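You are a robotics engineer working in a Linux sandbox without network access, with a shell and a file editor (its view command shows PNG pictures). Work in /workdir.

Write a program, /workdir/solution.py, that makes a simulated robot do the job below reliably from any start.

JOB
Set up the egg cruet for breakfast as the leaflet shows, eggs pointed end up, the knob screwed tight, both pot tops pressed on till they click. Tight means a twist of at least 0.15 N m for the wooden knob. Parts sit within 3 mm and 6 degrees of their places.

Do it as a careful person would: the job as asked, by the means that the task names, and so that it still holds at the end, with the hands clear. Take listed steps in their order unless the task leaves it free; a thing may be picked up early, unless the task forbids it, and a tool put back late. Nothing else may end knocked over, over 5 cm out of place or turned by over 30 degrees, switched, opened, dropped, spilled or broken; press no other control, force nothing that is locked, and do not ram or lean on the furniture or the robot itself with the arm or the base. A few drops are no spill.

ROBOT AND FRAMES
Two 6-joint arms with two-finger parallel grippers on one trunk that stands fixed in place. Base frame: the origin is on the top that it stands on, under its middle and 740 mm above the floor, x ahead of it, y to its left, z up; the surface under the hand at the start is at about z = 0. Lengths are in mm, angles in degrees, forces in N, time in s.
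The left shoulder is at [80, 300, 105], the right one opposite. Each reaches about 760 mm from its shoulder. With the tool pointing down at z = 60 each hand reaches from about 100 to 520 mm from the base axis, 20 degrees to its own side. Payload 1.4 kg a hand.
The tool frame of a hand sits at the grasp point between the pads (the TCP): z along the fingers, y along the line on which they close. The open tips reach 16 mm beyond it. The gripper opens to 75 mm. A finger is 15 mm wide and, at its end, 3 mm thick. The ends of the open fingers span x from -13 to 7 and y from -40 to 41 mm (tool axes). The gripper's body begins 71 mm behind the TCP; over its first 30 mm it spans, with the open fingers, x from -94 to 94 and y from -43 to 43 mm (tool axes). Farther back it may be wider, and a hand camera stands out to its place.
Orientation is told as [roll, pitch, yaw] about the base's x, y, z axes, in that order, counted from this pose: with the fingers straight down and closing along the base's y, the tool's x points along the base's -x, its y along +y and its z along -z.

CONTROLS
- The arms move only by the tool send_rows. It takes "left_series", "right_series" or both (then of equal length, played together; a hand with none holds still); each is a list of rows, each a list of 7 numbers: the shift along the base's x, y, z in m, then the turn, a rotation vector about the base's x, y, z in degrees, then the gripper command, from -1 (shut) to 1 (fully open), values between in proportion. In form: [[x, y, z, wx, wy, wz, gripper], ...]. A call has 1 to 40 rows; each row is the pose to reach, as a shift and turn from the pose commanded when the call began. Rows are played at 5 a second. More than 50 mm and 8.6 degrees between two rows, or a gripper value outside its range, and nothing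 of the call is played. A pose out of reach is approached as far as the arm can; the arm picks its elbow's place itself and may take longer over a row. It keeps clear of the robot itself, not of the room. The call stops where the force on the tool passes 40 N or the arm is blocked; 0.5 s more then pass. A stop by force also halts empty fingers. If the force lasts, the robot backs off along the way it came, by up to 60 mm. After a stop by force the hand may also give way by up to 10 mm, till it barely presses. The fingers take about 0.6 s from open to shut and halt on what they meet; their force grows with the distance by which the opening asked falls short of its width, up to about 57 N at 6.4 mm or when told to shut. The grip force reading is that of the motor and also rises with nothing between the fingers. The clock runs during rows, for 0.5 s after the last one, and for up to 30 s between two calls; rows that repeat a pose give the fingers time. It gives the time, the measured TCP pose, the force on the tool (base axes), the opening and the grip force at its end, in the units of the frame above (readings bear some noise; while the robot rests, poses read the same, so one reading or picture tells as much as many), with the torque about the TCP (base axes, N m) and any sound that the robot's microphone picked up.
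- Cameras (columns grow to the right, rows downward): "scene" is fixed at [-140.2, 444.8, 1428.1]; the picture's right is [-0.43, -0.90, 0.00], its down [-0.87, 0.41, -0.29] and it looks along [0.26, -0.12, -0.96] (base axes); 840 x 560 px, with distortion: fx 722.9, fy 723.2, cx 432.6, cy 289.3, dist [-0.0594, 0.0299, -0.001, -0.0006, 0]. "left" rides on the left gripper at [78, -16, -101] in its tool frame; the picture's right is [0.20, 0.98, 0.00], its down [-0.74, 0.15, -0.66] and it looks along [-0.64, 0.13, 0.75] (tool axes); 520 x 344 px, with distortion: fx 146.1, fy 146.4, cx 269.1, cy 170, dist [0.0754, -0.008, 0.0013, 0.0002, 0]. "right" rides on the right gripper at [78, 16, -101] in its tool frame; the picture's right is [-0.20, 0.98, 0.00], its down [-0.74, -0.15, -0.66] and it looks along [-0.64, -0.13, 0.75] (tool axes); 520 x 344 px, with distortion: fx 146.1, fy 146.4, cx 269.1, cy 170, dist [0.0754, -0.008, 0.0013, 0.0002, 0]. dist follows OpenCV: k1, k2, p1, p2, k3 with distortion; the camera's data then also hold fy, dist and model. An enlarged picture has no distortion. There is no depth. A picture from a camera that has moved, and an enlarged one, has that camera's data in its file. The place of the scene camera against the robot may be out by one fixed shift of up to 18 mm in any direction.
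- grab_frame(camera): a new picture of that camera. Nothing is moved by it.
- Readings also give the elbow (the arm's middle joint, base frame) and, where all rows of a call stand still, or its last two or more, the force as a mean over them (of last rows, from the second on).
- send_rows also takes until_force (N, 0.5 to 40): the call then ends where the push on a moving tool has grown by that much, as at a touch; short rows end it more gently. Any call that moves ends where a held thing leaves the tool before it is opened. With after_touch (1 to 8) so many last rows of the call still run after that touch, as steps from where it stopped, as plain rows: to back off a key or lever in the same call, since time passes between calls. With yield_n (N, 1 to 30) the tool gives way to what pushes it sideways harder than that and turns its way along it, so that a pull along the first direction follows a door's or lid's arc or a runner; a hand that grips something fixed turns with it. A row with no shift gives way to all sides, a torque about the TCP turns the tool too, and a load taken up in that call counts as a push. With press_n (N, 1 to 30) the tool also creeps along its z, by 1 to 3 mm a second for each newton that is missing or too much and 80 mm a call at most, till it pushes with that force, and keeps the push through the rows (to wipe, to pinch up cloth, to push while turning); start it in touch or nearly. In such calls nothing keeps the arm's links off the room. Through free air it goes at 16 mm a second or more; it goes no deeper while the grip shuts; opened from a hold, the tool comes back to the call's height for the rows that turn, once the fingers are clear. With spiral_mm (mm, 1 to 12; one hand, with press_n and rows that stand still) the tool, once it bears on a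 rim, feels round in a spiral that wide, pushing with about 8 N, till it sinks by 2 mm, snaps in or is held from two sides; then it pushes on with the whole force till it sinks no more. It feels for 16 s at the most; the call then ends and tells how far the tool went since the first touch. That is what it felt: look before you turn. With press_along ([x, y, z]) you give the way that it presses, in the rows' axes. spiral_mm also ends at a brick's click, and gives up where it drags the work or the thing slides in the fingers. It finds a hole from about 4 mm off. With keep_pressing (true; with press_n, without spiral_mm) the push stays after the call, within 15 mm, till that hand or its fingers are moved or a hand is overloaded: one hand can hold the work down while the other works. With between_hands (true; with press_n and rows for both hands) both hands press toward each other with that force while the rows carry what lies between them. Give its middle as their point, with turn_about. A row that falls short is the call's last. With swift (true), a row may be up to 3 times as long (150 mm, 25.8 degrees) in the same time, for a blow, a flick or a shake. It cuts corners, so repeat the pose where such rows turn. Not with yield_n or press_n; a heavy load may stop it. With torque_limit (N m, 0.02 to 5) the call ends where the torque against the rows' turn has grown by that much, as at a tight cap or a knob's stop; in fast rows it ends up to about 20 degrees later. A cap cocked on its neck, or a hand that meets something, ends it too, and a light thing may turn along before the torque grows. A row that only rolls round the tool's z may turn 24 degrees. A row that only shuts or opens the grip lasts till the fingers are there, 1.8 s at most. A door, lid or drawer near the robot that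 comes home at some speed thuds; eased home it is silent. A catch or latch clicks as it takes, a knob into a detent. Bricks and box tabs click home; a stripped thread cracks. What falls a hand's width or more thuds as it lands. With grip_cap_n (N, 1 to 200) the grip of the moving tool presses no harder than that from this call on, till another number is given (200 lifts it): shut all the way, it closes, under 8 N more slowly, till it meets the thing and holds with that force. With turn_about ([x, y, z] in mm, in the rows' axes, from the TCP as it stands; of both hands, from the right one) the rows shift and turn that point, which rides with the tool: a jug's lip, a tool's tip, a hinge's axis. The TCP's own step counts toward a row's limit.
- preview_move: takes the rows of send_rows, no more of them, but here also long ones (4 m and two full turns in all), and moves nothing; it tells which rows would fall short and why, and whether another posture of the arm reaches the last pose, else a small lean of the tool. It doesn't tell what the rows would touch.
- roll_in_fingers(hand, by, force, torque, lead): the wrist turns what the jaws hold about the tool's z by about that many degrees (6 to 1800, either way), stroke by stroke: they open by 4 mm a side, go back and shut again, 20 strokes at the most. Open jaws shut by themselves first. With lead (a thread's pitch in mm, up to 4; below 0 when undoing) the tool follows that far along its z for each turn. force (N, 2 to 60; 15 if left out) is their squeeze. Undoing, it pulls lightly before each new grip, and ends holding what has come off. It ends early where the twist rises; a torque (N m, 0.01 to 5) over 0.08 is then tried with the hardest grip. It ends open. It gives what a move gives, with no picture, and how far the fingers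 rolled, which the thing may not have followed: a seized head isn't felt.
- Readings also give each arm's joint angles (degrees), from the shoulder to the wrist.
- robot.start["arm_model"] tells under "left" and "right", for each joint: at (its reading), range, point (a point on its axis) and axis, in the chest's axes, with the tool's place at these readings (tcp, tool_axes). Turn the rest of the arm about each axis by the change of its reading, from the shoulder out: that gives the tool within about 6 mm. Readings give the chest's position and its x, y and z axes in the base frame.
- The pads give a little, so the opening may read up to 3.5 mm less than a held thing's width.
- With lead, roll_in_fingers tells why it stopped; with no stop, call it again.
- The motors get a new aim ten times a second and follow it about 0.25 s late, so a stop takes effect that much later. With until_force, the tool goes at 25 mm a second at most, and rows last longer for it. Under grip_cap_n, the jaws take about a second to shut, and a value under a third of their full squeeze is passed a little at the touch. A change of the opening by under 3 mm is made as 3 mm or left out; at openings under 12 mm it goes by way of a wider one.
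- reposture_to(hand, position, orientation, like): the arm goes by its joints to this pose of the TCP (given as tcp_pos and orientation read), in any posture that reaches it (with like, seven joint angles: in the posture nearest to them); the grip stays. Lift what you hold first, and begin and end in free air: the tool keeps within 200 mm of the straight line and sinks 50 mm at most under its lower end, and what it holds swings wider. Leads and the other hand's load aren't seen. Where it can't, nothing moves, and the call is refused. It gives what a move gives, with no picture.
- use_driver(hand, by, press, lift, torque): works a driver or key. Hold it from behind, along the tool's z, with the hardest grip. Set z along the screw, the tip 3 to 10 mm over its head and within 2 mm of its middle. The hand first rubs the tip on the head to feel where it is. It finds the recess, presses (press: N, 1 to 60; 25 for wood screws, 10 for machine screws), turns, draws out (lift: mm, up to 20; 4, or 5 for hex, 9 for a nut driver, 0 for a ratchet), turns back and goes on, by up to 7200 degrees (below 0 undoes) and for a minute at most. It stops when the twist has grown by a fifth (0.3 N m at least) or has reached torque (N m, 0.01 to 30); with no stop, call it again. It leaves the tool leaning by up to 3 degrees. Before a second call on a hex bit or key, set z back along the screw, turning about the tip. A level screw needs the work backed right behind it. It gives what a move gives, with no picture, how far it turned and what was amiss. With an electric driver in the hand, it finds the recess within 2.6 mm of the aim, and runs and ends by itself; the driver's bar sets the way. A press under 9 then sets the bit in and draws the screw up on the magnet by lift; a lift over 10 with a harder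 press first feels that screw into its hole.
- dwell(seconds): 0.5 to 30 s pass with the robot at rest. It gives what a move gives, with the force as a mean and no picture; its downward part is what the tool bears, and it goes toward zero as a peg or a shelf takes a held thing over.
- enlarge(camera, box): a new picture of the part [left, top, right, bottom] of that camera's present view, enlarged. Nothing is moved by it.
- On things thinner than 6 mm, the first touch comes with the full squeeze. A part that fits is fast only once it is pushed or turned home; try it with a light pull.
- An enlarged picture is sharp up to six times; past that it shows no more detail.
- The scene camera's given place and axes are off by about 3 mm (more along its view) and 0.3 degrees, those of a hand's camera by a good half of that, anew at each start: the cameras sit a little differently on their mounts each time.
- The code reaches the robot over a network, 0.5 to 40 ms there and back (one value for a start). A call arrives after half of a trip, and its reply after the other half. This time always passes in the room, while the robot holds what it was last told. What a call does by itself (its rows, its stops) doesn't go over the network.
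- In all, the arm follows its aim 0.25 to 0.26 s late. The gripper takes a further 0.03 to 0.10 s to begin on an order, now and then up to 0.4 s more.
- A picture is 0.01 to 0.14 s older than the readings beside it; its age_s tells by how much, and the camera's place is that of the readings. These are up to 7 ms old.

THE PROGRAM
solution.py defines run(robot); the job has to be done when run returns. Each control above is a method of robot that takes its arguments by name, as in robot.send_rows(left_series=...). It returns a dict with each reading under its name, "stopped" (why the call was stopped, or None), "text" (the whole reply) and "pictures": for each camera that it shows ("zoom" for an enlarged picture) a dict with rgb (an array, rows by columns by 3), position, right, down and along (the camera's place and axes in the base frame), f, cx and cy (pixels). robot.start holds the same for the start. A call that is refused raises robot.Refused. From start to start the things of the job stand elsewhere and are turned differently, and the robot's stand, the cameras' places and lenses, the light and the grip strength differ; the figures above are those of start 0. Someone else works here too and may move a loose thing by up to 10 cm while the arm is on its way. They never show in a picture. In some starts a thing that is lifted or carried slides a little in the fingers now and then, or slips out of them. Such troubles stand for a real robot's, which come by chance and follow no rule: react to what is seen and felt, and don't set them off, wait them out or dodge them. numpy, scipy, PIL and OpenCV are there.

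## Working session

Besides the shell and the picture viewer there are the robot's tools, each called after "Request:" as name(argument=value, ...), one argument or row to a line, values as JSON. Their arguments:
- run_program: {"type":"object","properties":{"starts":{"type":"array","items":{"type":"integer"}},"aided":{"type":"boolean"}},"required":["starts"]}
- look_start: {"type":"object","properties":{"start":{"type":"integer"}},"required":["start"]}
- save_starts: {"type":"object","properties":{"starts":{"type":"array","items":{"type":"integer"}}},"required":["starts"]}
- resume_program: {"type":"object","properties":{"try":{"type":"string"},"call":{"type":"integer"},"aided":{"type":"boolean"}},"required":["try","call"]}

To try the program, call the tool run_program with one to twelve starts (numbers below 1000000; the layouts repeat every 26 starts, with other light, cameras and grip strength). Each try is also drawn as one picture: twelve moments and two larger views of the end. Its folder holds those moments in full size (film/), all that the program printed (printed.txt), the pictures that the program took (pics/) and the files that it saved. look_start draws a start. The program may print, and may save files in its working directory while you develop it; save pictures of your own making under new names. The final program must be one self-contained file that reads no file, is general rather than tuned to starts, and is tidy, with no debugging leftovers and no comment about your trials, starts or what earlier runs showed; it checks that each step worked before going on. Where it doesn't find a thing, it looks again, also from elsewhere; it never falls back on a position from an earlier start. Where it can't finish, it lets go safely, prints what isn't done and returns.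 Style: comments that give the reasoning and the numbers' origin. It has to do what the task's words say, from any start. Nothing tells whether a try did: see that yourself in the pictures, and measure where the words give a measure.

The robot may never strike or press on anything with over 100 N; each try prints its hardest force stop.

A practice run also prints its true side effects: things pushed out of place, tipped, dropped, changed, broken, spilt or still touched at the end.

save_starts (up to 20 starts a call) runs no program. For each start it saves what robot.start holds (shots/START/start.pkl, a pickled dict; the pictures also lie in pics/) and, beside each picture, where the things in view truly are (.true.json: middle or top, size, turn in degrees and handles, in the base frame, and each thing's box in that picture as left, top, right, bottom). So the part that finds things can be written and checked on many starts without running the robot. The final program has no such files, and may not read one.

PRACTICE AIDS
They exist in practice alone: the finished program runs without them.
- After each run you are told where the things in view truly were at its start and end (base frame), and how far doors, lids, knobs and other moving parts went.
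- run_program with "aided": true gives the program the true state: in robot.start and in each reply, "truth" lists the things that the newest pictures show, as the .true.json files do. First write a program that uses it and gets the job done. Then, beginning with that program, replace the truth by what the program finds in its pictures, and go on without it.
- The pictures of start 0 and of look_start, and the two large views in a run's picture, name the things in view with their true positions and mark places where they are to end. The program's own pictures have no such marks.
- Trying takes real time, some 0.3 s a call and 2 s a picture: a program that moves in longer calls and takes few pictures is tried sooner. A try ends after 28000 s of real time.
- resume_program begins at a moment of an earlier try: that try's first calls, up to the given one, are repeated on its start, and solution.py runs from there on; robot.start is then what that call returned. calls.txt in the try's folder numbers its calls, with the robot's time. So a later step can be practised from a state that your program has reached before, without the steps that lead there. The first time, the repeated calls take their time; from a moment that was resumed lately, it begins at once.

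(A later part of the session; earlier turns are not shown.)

View /workdir/dev/v/a.png

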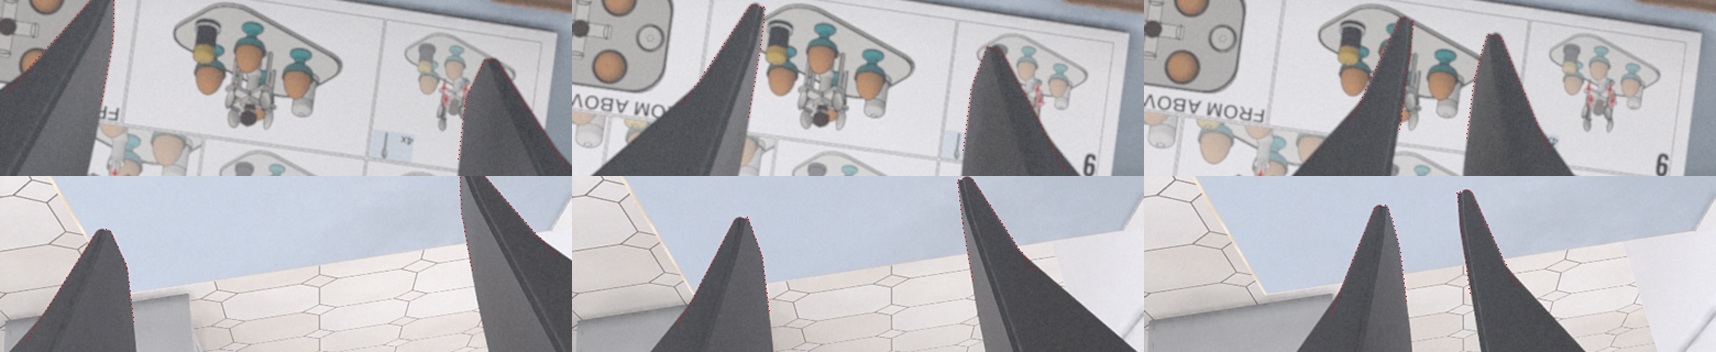

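```bash
cd /workdir && ls . src dev runs | head -100 && wc -l src/*.py && cat src/a_kin.py
```

```text
.:
dev
pics
runs
shots
solution.py
src
start0

dev:
G.json
ba.pkl
ba_load.py
basic.py
cal_8_16.pkl
cal_8_42.pkl
cal_8_68.pkl
e1.py
e2.py
e3.py
e4.py
e5.py
e6.py
geo.py
lib.py
load.py
mont.py
old
planview.py
rec.py
t1.py
t2.py
t3.py
t4.py
t5.py
t6.py
t7.py
t8.py
t9.py
v
view.py

runs:
002_start1
004_start15
005_start16
006_start17
006_start5
006_start7
006_start8
007_start16
008_start16
008_start42
008_start68
009_start16
010_start6
010_start8
011_start0
011_start1
011_start10
011_start14
011_start16
011_start17
011_start20
011_start4
011_start5
011_start6
011_start7
011_start8

src:
a_kin.py
b_shapes.py
c_vision.py
d_arm.py
e_scene.py
  127 src/a_kin.py
  222 src/b_shapes.py
  183 src/c_vision.py
  142 src/d_arm.py
   23 src/e_scene.py
  697 total
import functools
import itertools

import cv2
import numpy as np
from numpy.linalg import inv, norm
from scipy import linalg, ndimage
from scipy.spatial import ConvexHull
from scipy.spatial.transform import Rotation

# ---------------------------------------------------------------- poses and kinematics

X, Y, Z = np.eye(3)
SIDE = {"left": 1.0, "right": -1.0}


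class Trouble(Exception):
    """A step did not go as planned."""


def rot(vector):
    """Rotation matrices of rotation vectors in degrees."""
    vector = np.radians(np.asarray(vector, float))
    return Rotation.from_rotvec(vector.reshape(-1, 3)).as_matrix().reshape(vector.shape + (3,))


def rotvec(matrix):
    vector = Rotation.from_matrix(matrix[..., :3, :3].reshape(-1, 3, 3)).as_rotvec()
    return np.degrees(vector).reshape(matrix.shape[:-2] + (3,))


def unit(v):
    v = np.asarray(v, float)
    return v / np.maximum(norm(v, axis=-1, keepdims=True), 1e-12)


def wrap(angle, period=360.0):
    return (angle + period / 2) % period - period / 2


def grid(*axes):
    return np.stack(np.meshgrid(*axes, indexing="ij"), -1).reshape(-1, len(axes)).astype(float)


def frame(p=(0, 0, 0), R=np.eye(3)):
    """4 x 4 poses; like most helpers here it takes one or a whole stack."""
    p = np.asarray(p, float)
    pose = np.zeros(np.broadcast_shapes(p.shape[:-1], R.shape[:-2]) + (4, 4))
    pose[..., :3, :3], pose[..., :3, 3], pose[..., 3, 3] = R, p, 1.0
    return pose


def turn(axis, angle):
    return frame(R=rot(np.multiply.outer(angle, axis)))


def shift(axis, length):
    return frame(np.multiply.outer(length, axis))


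def carry(pose, points):
    return np.asarray(points, float) @ pose[..., :3, :3].swapaxes(-1, -2) + pose[..., None, :3, 3]


def change(start, end):
    """Shift and rotation vector from one pose to another, in base axes."""
    return np.concatenate([end[..., :3, 3] - start[..., :3, 3], rotvec(end @ inv(start))], -1)


def moved(pose, by):
    return frame(pose[..., :3, 3] + by[..., :3], rot(by[..., 3:]) @ pose[..., :3, :3])


def yaw_of(pose):
    return np.degrees(np.arctan2(-pose[..., 0, 1], pose[..., 1, 1]))


def tilt_of(pose):
    return np.degrees(np.arccos(np.clip(pose[..., 2, 2], -1, 1)))


FINGERS_DOWN = turn(Y, 180.0)


def aim(heading, lean):
    """Jaws closing level; the fingers point down and by `lean` toward the heading."""
    return turn(Z, heading) @ turn(Y, -np.asarray(lean)) @ FINGERS_DOWN


# From robot.start["arm_model"]: the way from joint to joint with upper arm upright, forearm level and
# fingers down; each joint's axis, its angle in that posture, and its range.
LINKS = np.array([(0, 0, 105), (20, 0, 0), (0, 0, 264), (245, 0, 60), (0, 0, -74), (0, 0, 0), (-44, 0, -166.25)])
AXES = np.array([Z, Y, Y, Y, X, Z])
SQUARE = np.array([0, 0, 90, 90, 0, 0])
LOW, HIGH = np.array([-148, -88, 2, -88, -88, -118]), np.array([148, 118, 175, 88, 88, 118])
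UPPER, FORE, DROP = norm(LINKS[2:5], axis=1)
FORE_BEND = np.degrees(np.arctan2(LINKS[3, 2], LINKS[3, 0]))


def chain(q):
    """Poses of the six joints and then of the tool, from the arm's foot."""
    poses = [np.eye(4)]
    for k in range(6):
        poses.append(poses[-1] @ frame(LINKS[k]) @ turn(AXES[k], q[..., k] - SQUARE[k]))
    return poses[1:] + [poses[-1] @ frame(LINKS[6]) @ FINGERS_DOWN]


def joints_for(tool):
    """The inverse of `chain`, elbow up; a pose out of reach gives a stretched elbow."""
    wrist = tool @ inv(frame(LINKS[6]) @ FINGERS_DOWN)
    x, y, z = np.moveaxis(wrist[..., :3, 3] - LINKS[0], -1, 0)
    swing = np.arctan2(y, x)
    M = turn(Z, -np.degrees(swing)) @ wrist
    pitch, roll = np.arctan2(M[..., 0, 2], M[..., 2, 2]), np.arctan2(M[..., 1, 0], M[..., 1, 1])
    tilt = np.arcsin(np.clip(-M[..., 1, 2], -1, 1))
    r, z = np.hypot(x, y) - LINKS[1, 0] + DROP * np.sin(pitch), z + DROP * np.cos(pitch)
    bend = np.arccos(np.clip((r * r + z * z - UPPER ** 2 - FORE ** 2) / (2 * UPPER * FORE), -1, 1))
    shoulder = np.arctan2(r, z) - np.arctan2(FORE * np.sin(bend), UPPER + FORE * np.cos(bend))
    elbow = bend + np.radians(FORE_BEND)
    return np.degrees(np.stack([swing, shoulder, elbow, np.pi + pitch - shoulder - elbow, tilt, roll], -1))


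def slack(q):
    """Degrees left to the nearest joint stop, or to the nearly stretched elbow."""
    return np.minimum(np.minimum(q - LOW, HIGH - q).min(-1), (q[..., 2] - FORE_BEND - 10.0) / 3)
```

```bash
cd /workdir && cat src/b_shapes.py
```

```text
# ---------------------------------------------------------------- shapes

class Solid:
    """An (r, z) outline swept round the z axis, round a rectangle (`core`), or with mitred corners.

    The outline runs anticlockwise: out along the bottom, up the side, in along the top.
    """

    def __init__(self, outline, core=(0.0, 0.0), mitred=False, at=(0, 0, 0), axes=np.eye(3), crease=40.0):
        self.outline = np.array(outline, float)
        self.core, self.mitred = np.array(core, float), mitred
        self.at, self.inverse = np.array(at, float), inv(axes)
        corners = np.array([[1, 1], [-1, 1], [-1, -1], [1, -1]], float)
        if mitred:
            centres, spokes = corners * self.core, corners
        else:
            quarter = np.linspace(0, np.pi / 2, 18, endpoint=bool(self.core.any()))
            angles = np.concatenate([quarter + k * np.pi / 2 for k in range(4)])
            centres, spokes = np.repeat(corners * self.core, 18, axis=0), np.c_[np.cos(angles), np.sin(angles)]
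        r, z = self.outline.T
        xy = centres + r[:, None, None] * spokes
        mesh = np.dstack([xy, np.repeat(z[:, None], len(spokes), 1)]) @ np.transpose(axes) + self.at
        dr, dz = (np.roll(self.outline, -1, 0) - self.outline).T
        out = unit(spokes + np.roll(spokes, -1, 0))
        normal = unit(np.dstack([dz[:, None, None] * out, np.repeat(-dr[:, None], len(out), 1)]) @ self.inverse)
        ring = np.repeat((r > 0)[:, None], len(out), 1)
        meridian = ring | np.roll(ring, -1, 0)
        a = np.r_[mesh[ring], mesh[meridian]]
        b = np.r_[np.roll(mesh, -1, 1)[ring], np.roll(mesh, -1, 0)[meridian]]
        n1 = np.r_[normal[ring], normal[meridian]]
        n2 = np.r_[np.roll(normal, 1, 0)[ring], np.roll(normal, 1, 1)[meridian]]
        bend = np.degrees(np.arccos(np.clip((n1 * n2).sum(1), -1, 1)))
        pieces = np.ceil(norm(b - a, axis=1) / 9.7).astype(int) * (bend > 0.01)
        i = np.repeat(np.arange(len(a)), pieces)
        self.step = (b - a)[i] / pieces[i, None]
        self.start = a[i] + self.step * (np.arange(len(i)) - np.repeat(np.cumsum(pieces) - pieces, pieces))[:, None]
        self.n1, self.n2, self.sharp = n1[i], n2[i], bend[i] > crease
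        self.low, self.high = mesh.min((0, 1)), mesh.max((0, 1))
        self.table = None

    def edges(self, eye):
        """Indices of the edge pieces that are outline or a visible crease from `eye`."""
        sight = eye - self.start
        front1, front2 = (sight * self.n1).sum(1) > 0, (sight * self.n2).sum(1) > 0
        return np.flatnonzero((front1 != front2) | (self.sharp & front1))

    def distance(self, points):
        """Signed distance, read from a table over (r, z) with 0.2 mm cells."""
        if self.table is None:
            self.z0 = self.outline[:, 1].min() - 4.0
            size = ((self.outline.max(0) + 4.0 - [0, self.z0]) * 5).astype(int)
            mask = np.zeros(size[::-1], np.uint8)
            cv2.fillPoly(mask, [np.round((self.outline - [0, self.z0]) * 5).astype(np.int32)], 1)
            self.table = (ndimage.distance_transform_edt(1 - mask) - np.maximum(ndimage.distance_transform_edt(mask) - 1, 0)) / 5
        p = (points - self.at) @ self.inverse.T
        x, y = np.maximum(np.abs(p[..., 0]) - self.core[0], 0), np.maximum(np.abs(p[..., 1]) - self.core[1], 0)
        r, z = (np.maximum(x, y) if self.mitred else np.hypot(x, y)) * 5, (p[..., 2] - self.z0) * 5
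        ri, zi = np.minimum(r, self.table.shape[1] - 1), np.clip(z, 0, self.table.shape[0] - 1)
        return self.table[(zi + 0.5).astype(int), (ri + 0.5).astype(int)] + np.hypot(r - ri, z - zi) / 5


class Hull:
    """A convex solid that only hides things or gets in their way."""

    def __init__(self, points):
        self.points = np.array(points, float)
        self.planes = np.unique(ConvexHull(self.points).equations.round(6), axis=0)
        self.low, self.high = self.points.min(0), self.points.max(0)

    def distance(self, points):
        return (points @ self.planes[:, :3].T + self.planes[:, 3]).max(-1)


def box(half_x, half_y, z0, z1, **more):
    r = min(half_x, half_y)
    return Solid([(0, z0), (r, z0), (r, z1), (0, z1)], (half_x - r, half_y - r), True, **more)


def blocked(solid, points, eye, margin):
    """Which sight lines from `points` to `eye` pass through the solid, grown by `margin`."""
    ray = eye - points
    ray[ray == 0] = 1e-9
    grow = max(margin, 0.0)
    t1, t2 = (solid.low - grow - points) / ray, (solid.high + grow - points) / ray
    enter, leave = np.maximum(np.minimum(t1, t2).max(1), 0), np.minimum(np.maximum(t1, t2).min(1), 1)
    hit = leave > enter
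    if hit.any():
        t = enter[hit, None] + (leave - enter)[hit, None] * np.linspace(0.02, 0.98, 28)
        hit[hit] = solid.distance(points[hit, None] + t[..., None] * ray[hit, None]).min(1) < margin
    return hit


class Thing:
    """Solids with a pose. `doubt` is how far that may be off: x, y, z in mm, then the turns in degrees."""

    def __init__(self, kind, pose=np.eye(4), doubt=(0.0,) * 6, solids=None, margin=-0.3, name=None):
        self.kind, self.name, self.pose = kind, name or kind, pose
        self.doubt, self.margin = np.array(doubt, float), margin
        self.solids = solids or SHAPES.get(kind)
        self.parent = None
        self.score, self.count = 0.0, 0

    @property
    def p(self):
        return self.pose[:3, 3]

    @property
    def R(self):
        return self.pose[:3, :3]

    def local(self, points):
        return (points - self.p) @ self.R

    def world(self, points):
        return np.asarray(points, float) @ self.R.T + self.p

    def hides(self, points, eye):
        points, eye = self.local(points), self.local(eye)
        return np.any([blocked(s, points, eye, self.margin) for s in self.solids], axis=0)

    def distance(self, points):
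        points = self.local(points)
        return np.min([s.distance(points) for s in self.solids], axis=0)

    def skin(self, spacing):
        return np.concatenate([skin(s, spacing) for s in self.solids])


@functools.lru_cache(maxsize=200)
def skin(solid, spacing):
    """Points on a solid's surface, about `spacing` apart."""
    fine = min(spacing, max(1.5, (solid.high - solid.low).min() / 12))
    points = grid(*[np.linspace(a, b, int((b - a) / fine) + 2) for a, b in zip(solid.low, solid.high)])
    depth = -solid.distance(points)
    points = points[(depth > -0.5) & (depth < fine)]
    return points[np.unique(np.round(points / spacing), axis=0, return_index=True)[1]] if spacing > fine else points


def egg_outline():
    s = np.sin(np.radians(np.linspace(-90, 90, 37)))
    r = 21.0 * np.sqrt(1 - s * s) * (1 - np.where(s > 0, 0.08, 0.05) * s * s)
    return np.c_[r, 23.85 + np.where(s > 0, 31.15, 23.85) * s]


# All sizes were measured in enlarged pictures of the parts. Each part's frame is under its middle, z up.
PLATE, RING_X, PEG_XY, ROD_TOP, SLOT_X, COLLAR, TRAY_FLOOR = 14.0, 98.0, 48.0, 125.0, 36.0, 72.0, 4.0
SHAPES = {
    "base": [Solid([(0, 8), (45.5, 8), (45.5, 14.3), (44, 15.3), (42.5, 14.3), (42.5, PLATE), (0, PLATE)], (79, 34), crease=80),
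             box(3.75, 3.75, PLATE, 111.4),
             Solid([(0, 111.4), (2.85, 111.4), (2.85, ROD_TOP - 1), (1.85, ROD_TOP), (0, ROD_TOP)], crease=80)]
    + [Solid([(16.5, PLATE), (19.7, PLATE), (19.7, 23.2), (16.5, 23.2)], at=(x, 0, 0)) for x in (RING_X, -RING_X)]
    + [Solid([(0, PLATE), (3.5, PLATE), (3.5, 25.8), (2.3, 27), (0, 27)], at=p) for p in PEG_XY * grid((1, -1), (1, -1), 0)],
    "tray": [Solid([(0, 0), (10.6, 0), (12.4, 9.2), (10.9, 10.4), (9.4, 9.2), (8.4, 5.5), (6.4, TRAY_FLOOR), (0, TRAY_FLOOR)],
                   (137.7, 117.7), crease=89)],
    "column": [Solid([(5.8, 0), (15, 0), (15, 3), (8.8, 8.3), (8.8, 37.7), (12.1, 40.5), (8.8, 48), (8.8, 75.9), (11, 82), (5.8, 82)],
                     crease=20)],
    "cup": [Solid([(0, 0), (16.8, 0), (16.8, 3.1), (7.65, 9), (7.65, 19.5), (16.1, 26.7), (22.2, 33), (23.9, 41), (24.25, 45),
                   (21.3, 45), (19, 34), (11, 27), (0, 27)], crease=70)],
    "egg": [Solid(egg_outline())],
    "nest": [Solid([(13.7, 0), (16.2, 0), (22.5, 11.7), (19.4, 11.7)])],
    "pot": [Solid([(0, 0), (15, 0), (16, 1), (16, 45), (15, 46), (12, 46), (12, 52.8), (10.8, 54), (0, 54)], crease=60)],
    "top": [Solid([(0, 0), (16, 0), (16, 12.7), (14.5, 15.85), (9, 19.4), (0, 20)], crease=70)],
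    "knob": [Solid([(0, 0), (8.9, 0), (8.9, 13.7), (12.85, 16.1), (12.85, 26.8), (12.5, 27.8), (3.4, 35.2), (0, 35.2)], crease=85)],
    "gallery": [box(42.5, 9, 0, 6), box(9, 42.5, 0, 6), Solid([(4.1, 0), (10.55, 0), (10.55, 17), (4.1, 17)], mitred=True)]
    + [Solid([(2.67, 5.95), (2.68, 5.95), (2.67, 6)], (0, 2.33), True, SLOT_X * R[:, 0], R, 179)
       for R in rot(np.outer(range(0, 360, 90), Z))],
    "block": [box(10.9, 94.8, 0, 75.8)],
    "spoon": [Solid([(0, 0), (10.6, 0), (10.6, 1.2), (8, 3.8), (4, 5.5), (0, 6)], at=(-2.75, 0, 89.7),
                    axes=np.array([[0, 0, 1], [1, 0, 0], [0, 1.49, 0]]), crease=70),
              box(1.8, 7.4, COLLAR, COLLAR + 3), box(1.5, 4, 0, COLLAR)],
    "leaflet": [box(1.5, 210.4, 0, 302.5)],
    "stand": [Solid([(0, 0), (55, 0), (55, 45), (42, 45), (42, 90), (0, 90)]), box(55, 70, 470, 690, at=(-110, 0, 0)),
              Solid([(0, 0), (22, 0), (22, 430), (0, 430)], at=(0, 0, 70), axes=rot(-19 * Y))]
    + [box(35, 100, 0, 3, at=(60, y, 0)) for y in (300, -300)]
    + [Solid([(0, 0), (38, 0), (38, 70), (50, 70), (50, 145), (0, 145)], at=(60, y, 0)) for y in (300, -300)],
}

# A finger's sections along the tool's z: z, then x from and to, then y from and to, counted out from the pad.
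FINGER = np.array([(16, -5, 4, 0, 3), (-8, -19, 8, 0, 6.5), (-24, -36, 9.5, 0.8, 11), (-40, -55, 11, 1.5, 18), (-62, -95, 12, 3, 27)])
PALM = [Hull(grid((-95, 14), (-44, 44), (-62, -100))), Hull(grid((-78, -10), (-34, 34), (-100, -200)))]
LENS = Hull(grid((68, 98), (-32, 32), (-90, -125)))


def hand_solids(width):
    return PALM + [Hull([(x, side * (width / 2 + y), row[0]) for row in pair for x in row[1:3] for y in row[3:]])
                   for side in (1, -1) for pair in zip(FINGER, FINGER[1:])]


@functools.lru_cache(maxsize=None)
def hand_points(width):
    """Points on the hand, close together near the tips, for finding what it would touch."""
    points = []
    for z in (16, 11, 5, -2, -10, -18, -27, -36, -45, -54, -62):
        x0, x1, y0, y1 = (np.interp(-z, -FINGER[:, 0], column) for column in FINGER.T[1:])
        sides = np.outer((1, -1), (width / 2 + y0, width / 2 + y1)).ravel()
        points.append(grid(np.linspace(x0, x1, int((x1 - x0) / 12) + 2), sides, z))
    return np.concatenate(points + [skin(PALM[0], 20.0), skin(PALM[1], 30.0), skin(LENS, 18.0), LENS.points, PALM[0].points])


class Relief:
    """The height of everything on the table. The hand always comes from above, so that is all it must know."""

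    CELL, CORNER, SIZE = 2.0, np.array([-500.0, -1000.0]), (700, 1000)

    def __init__(self, things):
        self.maps = {0: np.zeros(self.SIZE, np.float32)}
        for thing in things:
            points = thing.world(thing.skin(1.5))
            np.maximum.at(self.maps[0], self.cells(points), points[:, 2].astype(np.float32))

    def cells(self, points):
        cell = np.clip(((points[..., :2] - self.CORNER) / self.CELL + 0.5).astype(int), 0, np.array(self.SIZE) - 1)
        return cell[..., 0], cell[..., 1]

    def gap(self, points, margin):
        """How high each point is over the highest thing within `margin` of it."""
        if margin not in self.maps:
            disc = cv2.getStructuringElement(cv2.MORPH_ELLIPSE, (2 * int(margin / self.CELL) + 1,) * 2)
            self.maps[margin] = cv2.dilate(self.maps[0], disc)
        return points[..., 2] - self.maps[margin][self.cells(points)]
```

```bash
cd /workdir && cat src/c_vision.py
```

```text
# ---------------------------------------------------------------- fitting shapes to pictures

def camera_pose(data):
    return frame(data["position"], rot(rotvec(np.c_[data["right"], data["down"], data["along"]])))


class Picture:
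    """One image and its lens. `camera` is the pose, shared by pictures taken from one place."""

    def __init__(self, data, camera):
        self.rgb, self.camera = np.asarray(data["rgb"]), camera
        self.f = np.array([data["f"], data.get("fy", data["f"])], float)
        self.centre = np.array([data["cx"], data["cy"]], float) - 0.5
        self.dist = np.array(data.get("dist", np.zeros(5)), float)
        self.size = np.array(self.rgb.shape[1::-1])
        self.maps = {}
        # A root makes edges in dark and bright parts count alike; colour counts extra, as shine hardly alters it.
        r, g, b = cv2.split(np.sqrt(cv2.GaussianBlur(self.rgb.astype(np.float32), (0, 0), 0.8) + 12.0) * 22.0)
        self.image = cv2.merge([(r + g + b) / 3, 1.1 * (r - g), 0.6 * (r + g - 2 * b)])

    def project(self, points):
        p = self.camera.local(points)
        depth = np.maximum(p[..., 2], 1.0)
        x, y = p[..., 0] / depth, p[..., 1] / depth
        k1, k2, p1, p2, k3 = self.dist
        # The lens polynomial folds back beyond the picture's corners.
        r2 = np.minimum(x * x + y * y, 0.3 * ((self.size / self.f) ** 2).sum())
        gain = 1 + r2 * (k1 + r2 * (k2 + r2 * k3)) + np.clip(2 * p1 * y + 2 * p2 * x, -0.05, 0.05)
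        return np.stack([x * gain + p2 * r2, y * gain + p1 * r2], -1) * self.f + self.centre

    def holds(self, pixels, border=3):
        return ((pixels > border) & (pixels < self.size - 1 - border)).all(-1)

    def sample(self, pixels, image=None):
        maps = np.clip(pixels, -9, 3000).astype(np.float32)
        return cv2.remap(self.image if image is None else image, maps, None, cv2.INTER_LINEAR, borderMode=cv2.BORDER_REPLICATE)

    def edge_maps(self, slop):
        """For eight directions: is there such an edge within `slop` pixels, more than is usual around here?"""
        if slop not in self.maps:
            gx, gy = (cv2.Scharr(self.image, -1, *order, scale=1 / 32) for order in ((1, 0), (0, 1)))
            xx, yy, xy = (gx * gx).sum(2), (gy * gy).sum(2), (gx * gy).sum(2)
            power, angle = np.hypot(xx - yy, 2 * xy), np.degrees(np.arctan2(2 * xy, xx - yy)) / 2
            clear = power / (power + 3.5 ** 2 + 0.5 * cv2.dilate(power, np.ones((3, 3)))) * 1.5
            maps = []
            for k in range(8):
                m = (clear * np.exp(-(wrap(angle - 22.5 * k, 180.0) / 22.0) ** 2)).astype(np.float32)
                m = cv2.dilate(m, cv2.getStructuringElement(cv2.MORPH_ELLIPSE, (2 * slop - 1,) * 2))
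                maps.append(np.pad(cv2.GaussianBlur(m, (0, 0), 0.6 * slop) - 0.7 * cv2.blur(m, (10 * slop + 5,) * 2), 1))
            self.maps[slop] = np.array(maps)
        return self.maps[slop]

    def outline(self, thing, spacing):
        """Points every `spacing` pixels on the thing's edges, with their directions, in its own frame."""
        eye = thing.local(self.camera.p)
        chosen = [s.edges(eye) for s in thing.solids]
        start = np.concatenate([s.start[i] for s, i in zip(thing.solids, chosen)])
        step = np.concatenate([s.step[i] for s, i in zip(thing.solids, chosen)])
        a, b = self.project(thing.world(start)), self.project(thing.world(start + step))
        length = norm(b - a, axis=1) * (self.holds(a, -25) & self.holds(b, -25))
        end = np.cumsum(length)
        marks = np.arange(spacing / 2, end[-1], spacing)
        i = np.searchsorted(end, marks)
        self.picked = (chosen, i, 1 - (end[i] - marks) / length[i])  #DEV
        return start[i] + step[i] * (1 - (end[i] - marks) / length[i])[:, None], unit(step[i])


class Edges:
    """The visible model edges of some things in one picture."""

    def __init__(self, picture, things, screens, spacing=4.0):
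        self.picture, self.things = picture, things
        parts = [picture.outline(t, spacing) for t in things]
        owner = np.concatenate([np.full(len(p), k) for k, (p, _) in enumerate(parts)])
        local = np.concatenate([p for p, _ in parts])
        world = np.concatenate([t.world(p) for t, (p, _) in zip(things, parts)])
        along = np.concatenate([d @ t.R.T for t, (_, d) in zip(things, parts)])
        pixels = picture.project(world)
        seen = picture.holds(pixels)
        for screen in dict.fromkeys(list(things) + list(screens)):
            if seen.any():
                seen[seen] = ~screen.hides(world[seen], picture.camera.p)
        self.seen = seen
        self.owner, self.local, self.pixels = owner[seen], local[seen], pixels[seen]
        self.along = unit(picture.project(world[seen] + 0.2 * along[seen]) - self.pixels)
        self.across = self.along[:, ::-1] * [1, -1]

    def world(self):
        R, p = np.array([t.R for t in self.things]), np.array([t.p for t in self.things])
        return np.einsum("nij,nj->ni", R[self.owner], self.local) + p[self.owner]

    def support(self, pixels, slop):
        """How well the edges would fit at other pixels; one figure for each set of them."""
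        maps = self.picture.edge_maps(slop)
        way = np.round(np.degrees(np.arctan2(self.across[:, 1], self.across[:, 0])) / 22.5).astype(int) % 8
        cell = np.clip(pixels + 1.5, 0, self.picture.size + 1).astype(int)
        return maps[way, cell[..., 1], cell[..., 0]].mean(-1)

    def measure(self, reach):
        """For each point the clearest picture edges within `reach` pixels that run the same way."""
        steps = np.arange(-reach - 1.5, reach + 1.6, 0.5)
        line = self.pixels[:, None] + steps[:, None] * self.across[:, None]
        strips = [self.picture.sample(line + k * self.along[:, None]) for k in (-1.5, 0.0, 1.5)]
        mean = sum(strips) / 3
        slope = norm(mean[:, 2:] - mean[:, :-2], axis=2)
        skew = norm(strips[2] - strips[0], axis=2)[:, 1:-1] / 3
        before, here, after = slope[:, :-2], slope[:, 1:-1], slope[:, 2:]
        clear = here ** 2 / (here ** 2 + 3.0 ** 2) * np.exp(-(skew[:, 1:-1] / (0.45 * here + 0.5)) ** 2)
        clear *= (here >= before) & (here > after)
        place = steps[2:-2] + 0.25 * (after - before) / np.maximum(2 * here - before - after, 1e-6)
        best = np.argsort(-clear, axis=1)[:, :5]
        self.clear, self.place = np.take_along_axis(clear, best, 1), np.take_along_axis(place, best, 1)
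        self.place[self.clear == 0] = 0.0


def fit(pictures, things, screens=(), blur=(3.0, 1.5, 0.8)):
    """Moves cameras and things, each within its doubt, till the model's edges lie on the pictures'.

    `blur` is how many pixels off an edge may lie, round by round. Returns the share of edges that were found.
    """
    cameras = list(dict.fromkeys(p.camera for p in pictures))
    bodies = list(dict.fromkeys(list(things) + cameras + [t.parent for t in things if t.parent]))
    spread = linalg.block_diag(*[np.diag(b.doubt) if b.doubt.ndim == 1 else b.doubt for b in bodies])
    spread = spread[:, spread.any(0)]
    state = np.zeros(spread.shape[1])
    for width in blur:
        sets = [e for e in (Edges(p, things, screens) for p in pictures) if len(e.owner)]
        for edges in sets:
            edges.measure(np.ceil(2.5 * width + 1))
        for _ in range(5):
            H, g = np.eye(len(state)), -state
            found, count = np.zeros(len(things)), np.zeros(len(things))
            for edges in sets:
                picture, points = edges.picture, edges.world()
                pixels = picture.project(points)
                pull = np.stack([((picture.project(points + 0.1 * d) - pixels) * edges.across).sum(1) * 10 for d in np.eye(3)], 1)
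                miss = edges.place - ((pixels - edges.pixels) * edges.across).sum(1)[:, None]
                # The shapes are known to about 0.12 mm, which counts where a pixel is smaller than that.
                variance = width ** 2 + (0.12 * norm(pull, axis=1)) ** 2
                match = edges.clear * np.exp(-0.5 * miss ** 2 / variance[:, None])
                weight = match.sum(1) / (match.sum(1) + 0.25)
                miss = (match ** 2 * miss).sum(1) / np.maximum((match ** 2).sum(1), 1e-12)
                J = np.zeros((len(points), 6 * len(bodies)))
                for k, body in enumerate(bodies):
                    sign = np.array([body in (t, t.parent) for t in things])[edges.owner] - float(body is picture.camera)
                    rows = sign != 0
                    J[rows, 6 * k:6 * k + 6] = sign[rows, None] * np.c_[pull[rows], np.radians(np.cross(points[rows] - body.p, pull[rows]))]
                J = J @ spread
                number = np.bincount(edges.owner, minlength=len(things))
                found += np.bincount(edges.owner, match.max(1), len(things))
                count += number
                # Neighbouring points err together, so a long outline doesn't count in proportion.
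                weight /= variance * np.sqrt(1 + number[edges.owner] / 40)
                H, g = H + J.T @ (J * weight[:, None]), g + J.T @ (weight * miss)
            step = np.linalg.solve(H, g)
            state = state + step
            for body, by in zip(bodies, (spread @ step).reshape(-1, 6)):
                if by.any():
                    move = moved(body.pose, by) @ inv(body.pose)
                    for rider in [body] + [t for t in things if t.parent is body]:
                        rider.pose = move @ rider.pose
    covariance = spread @ np.linalg.solve(H, spread.T)
    for k, body in enumerate(bodies):
        body.covariance = covariance[6 * k:6 * k + 6, 6 * k:6 * k + 6]
    for thing, hits, number in zip(things, found, count):
        thing.score, thing.count = hits / max(number, 1), number
    return found.sum() / max(count.sum(), 1)


def swivel_search(picture, things, screens, pivot, span):
    """The likeliest turns of the camera about `pivot`, up to `span` degrees about each axis."""
    edges = Edges(picture, things, screens, spacing=5.0)
    arm = edges.world() - pivot
    flow = np.array([picture.project(pivot + arm @ rot(d)) - edges.pixels for d in np.eye(3)])
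    turns = grid(*[np.arange(-span, span + 0.1, 1.0)] * 3)
    score = edges.support(edges.pixels + np.tensordot(turns, flow, 1), 3)
    best = []
    for _ in range(4):
        best.append(turns[np.argmax(score)])
        score[norm(turns - best[-1], axis=1) < 2.5] = -9
    return best
```

```bash
cd /workdir && cat src/d_arm.py src/e_scene.py
```

```text
# ---------------------------------------------------------------- the arms

def own_room(q):
    """How far the hand is from where the robot refuses to bring it nearer its own shoulder (fitted to preview_move)."""
    poses = chain(q)
    shoulder, elbow = poses[1][..., :3, 3], poses[2][..., :3, 3]
    lens, tips, palm = np.moveaxis(carry(poses[-1], [(78, 0, -101), (-30, 0, 19), (-34, 0, -57)]), -2, 0)
    along = np.clip(((lens - shoulder) * (elbow - shoulder)).sum(-1, keepdims=True) / UPPER ** 2, 0, 1)
    gaps = (lens - shoulder - along * (elbow - shoulder), lens - shoulder, tips - shoulder, palm - 87 * Z)
    return np.min([norm(gap, axis=-1) - least for gap, least in zip(gaps, (62, 72, 95, 131))], axis=0)


def rows_along(corners, speed=1.0):
    """Joint angles row by row along straight legs; `speed` 1 is 30 mm or 6.5 degrees a row, eased at both ends."""
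    fine = np.concatenate([np.linspace(a, b, 12) for a, b in zip(corners, corners[1:])])
    tools = chain(fine)[-1]
    steps = change(tools[:-1], tools[1:])
    way = np.r_[0, np.cumsum(np.max([norm(steps[:, :3], axis=1) / 30, norm(steps[:, 3:], axis=1) / 6.5,
                                     np.abs(np.diff(fine, axis=0)).max(1) / 9], axis=0) + 1e-9)] / speed
    strides = np.r_[0.3, 0.65, np.ones(max(int(way[-1] - 0.8), 0)), 0.6, 0.25]
    marks = np.cumsum(strides) / strides.sum() * way[-1]
    return np.stack([np.interp(marks, way, angles) for angles in fine.T], 1)


class Arm:
    """One arm, and how its true pose differs from its readings, as learnt from what its camera sees."""

    # How far off these may be at first: the foot's place and turn, the six joint zeros, the hand on the wrist.
    DOUBT = np.array([12, 12, 8, 0.6, 0.6, 0.6, 1.2, 1.2, 1.5, 2.5, 2.5, 3.0, 0.8, 0.8, 0.8, 0.2, 0.2, 0.2])
    # What no model foretells (degrees a joint): play in the gears, most in the first, and give under load.
    PLAY = np.array([0.2, 0.12, 0.15, 0.2, 0.2, 0.2])

    def __init__(self, robot, hand):
        self.robot, self.hand = robot, hand
        self.foot = frame((60.0, 300.0 * SIDE[hand], 0.0))
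        self.note(robot.start)
        self.mount = inv(self.foot @ chain(self.q)[-1]) @ camera_pose(robot.start["pictures"][hand])
        self.errors, self.covariance, self.sightings = np.zeros(18), np.diag(self.DOUBT ** 2), []
        self.rest = np.eye(4)
        self.jaws, self.held, self.in_hand = 75.0, None, None

    def note(self, reply):
        def value(name):
            return np.array(reply[f"{self.hand}_{name}"], float)

        read = frame(value("tcp_pos"), Rotation.from_euler("xyz", value("orientation"), degrees=True).as_matrix())
        self.q = joints_for(inv(self.foot) @ read @ FINGERS_DOWN)
        self.width, self.force, self.torque = float(value("width")), value("force"), value("wrist_torque")
        self.reply = reply

    def model(self, q, errors):
        return moved(self.foot, errors[..., :6]) @ chain(q + errors[..., 6:12])[-1] @ moved(np.eye(4), errors[..., 12:])

    def tool_at(self, q):
        return self.rest @ self.model(q, self.errors)

    @property
    def tool(self):
        return self.tool_at(self.q)

    def joints(self, tool):
        """The readings at which the tool is truly at this pose."""
        foot, wrist = self.rest @ moved(self.foot, self.errors[:6]), moved(np.eye(4), self.errors[12:])
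        return joints_for(inv(foot) @ tool @ inv(wrist)) - self.errors[6:12]

    def slack(self, q):
        return np.minimum(slack(q), slack(q + self.errors[6:12]))

    def slopes(self, q):
        """The camera's poses at these readings, and how each of the errors moves them."""
        errors = self.errors + np.r_[np.zeros((1, 18)), 0.01 * np.eye(18)]
        cameras = self.model(q[:, None], errors) @ self.mount
        return cameras[:, 0], 100 * change(cameras[:, :1], cameras[:, 1:]).swapaxes(1, 2)

    def noise(self, slopes):
        play = slopes[..., 6:12] * self.PLAY
        return play @ play.swapaxes(-1, -2) + np.diag([0.4] * 3 + [0.08] * 3) ** 2

    def camera(self):
        slopes = self.slopes(self.q[None])[1][0]
        return Thing("camera", self.tool @ self.mount, np.linalg.cholesky(slopes @ self.covariance @ slopes.T + self.noise(slopes)))

    def learn(self, camera):
        """Fits the errors to all sightings, one for each posture; what is left of the newest holds till the arm travels on."""
        self.sightings = [s for s in self.sightings if np.abs(s[0] - self.q).max() > 8] + [(self.q, camera.pose, camera.covariance)]
        q, seen, covariance = (np.array(column) for column in zip(*self.sightings))
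        for step in range(4):
            cameras, slopes = self.slopes(q)
            whiten = inv(np.linalg.cholesky(4 * covariance + self.noise(slopes)))
            J, miss = whiten @ slopes, whiten @ change(cameras, seen)[..., None]
            trust = 1 / np.sqrt(1 + (step > 1) * (miss ** 2).sum(1, keepdims=True) / 15)
            J, miss = (J * trust).reshape(-1, 18), (miss * trust).ravel()
            self.covariance = inv(J.T @ J + np.diag(self.DOUBT ** -2.0))
            self.errors = self.errors + self.covariance @ (J.T @ miss - self.errors / self.DOUBT ** 2)
        self.rest = camera.pose @ inv(self.model(self.q, self.errors) @ self.mount)

    def body(self, q):
        """Rough hulls of upper arm, forearm and hand at these readings."""
        poses = [self.foot @ pose for pose in chain(q)]
        ball = 52 * unit(grid(*[(-1, 0, 1)] * 3))
        limbs = [Hull(np.r_[ball + a[:3, 3], ball + b[:3, 3]]) for a, b in zip(poses[1:4], poses[2:5])]
        return Thing("arm", solids=limbs + [Hull(carry(poses[-1], hand_points(75)))], margin=10.0)

    def play(self, path, **options):
        """Sends joint angles as rows, counted from the readings, so that the sag under the command is kept.

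        Returns False if the call was stopped. 20 rows a call stay under half a turn, as a rotation vector must.
        """
        tools = chain(np.vstack([self.q, path]))[-1]
        for k in range(0, len(tools) - 1, 20):
            steps = change(tools[k], tools[k + 1:k + 21])
            rows = np.c_[steps[:, :3] / 1000, steps[:, 3:], np.full(len(steps), self.jaws / 37.5 - 1)]
            self.note(self.robot.send_rows(**{f"{self.hand}_series": rows.round(6).tolist()}, **options))
            if self.reply["stopped"]:
                return False
        return True

    def set_jaws(self, opening, **options):
        self.jaws = float(np.clip(opening, 0, 75))
        self.play([self.q] * 3, **options)

    def line(self, target, stride=12.0, **options):
        """A straight move, `stride` mm a row, slowing at its end."""
        start = self.tool
        way = change(start, target)
        strides = np.r_[np.ones(int(max(norm(way[:3]) / stride, norm(way[3:]) / 5)) + 1), 0.5, 0.25]
        return self.play(self.joints(moved(start, np.outer(np.cumsum(strides) / strides.sum(), way))), **options)

    def settle(self, target, within=0.7, tries=3):
        """Comes down on the pose from 7 mm above and from one side, till the readings agree with it.

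        Friction holds each joint up to 2 mm short, either way. Ending every fine move alike makes that, and the
        play in the gears, repeat, and the way on down then begins without a joint turning back.
        """
        for _ in range(tries):
            path = self.joints(shift(Z, [7, 7, 6, 4.5, 3, 1.5, 0.5, 0]) @ target)
            path[:3, 0] += (0.7, 0.35, 0.1)
            self.play(np.r_[rows_along([self.q, path[0]], 0.5), path[1:]])
            if norm(change(self.tool, target)[:2]) < within:
                break


# ---------------------------------------------------------------- the scene camera

def box_around(picture, points, least):
    """The part of a picture that holds the points: of the picture's shape, and at least `least` pixels wide."""
    pixels = np.clip(picture.project(points), 0, picture.size)
    size = picture.size * min(1.0, max(least / picture.size[0], *(np.ptp(pixels, axis=0) / picture.size)))
    corner = np.clip((pixels.min(0) + pixels.max(0) - size) / 2, 0, picture.size - size)
    return np.r_[corner, corner + size].astype(int).tolist()


def tiles_over(picture, cells):
    """Boxes to enlarge, so that each of these table cells shows whole in one at about 1.2 pixels a mm."""
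    scale = picture.f[0] / np.median(picture.camera.local(cells)[:, 2])
    size = picture.size * np.clip(scale / 1.2, 1 / 6, 1)
    corners = grid(*[np.linspace(0, 1, 21)] * 2) * (picture.size - size)
    pixels = np.clip(picture.project(cells[:, None] + grid((-40, 40), (-40, 40), (-15, 35))), 0, picture.size)
    shows = ((pixels.min(1) >= corners[:, None] - 1) & (pixels.max(1) <= corners[:, None] + size + 1)).all(-1)
    while shows.sum(1).max() > 2:
        best = np.argmax(shows @ (1 / np.sqrt(shows.sum(0) + 1)))
        yield np.r_[corners[best], corners[best] + size].astype(int).tolist()
        shows[:, shows[best]] = False
```

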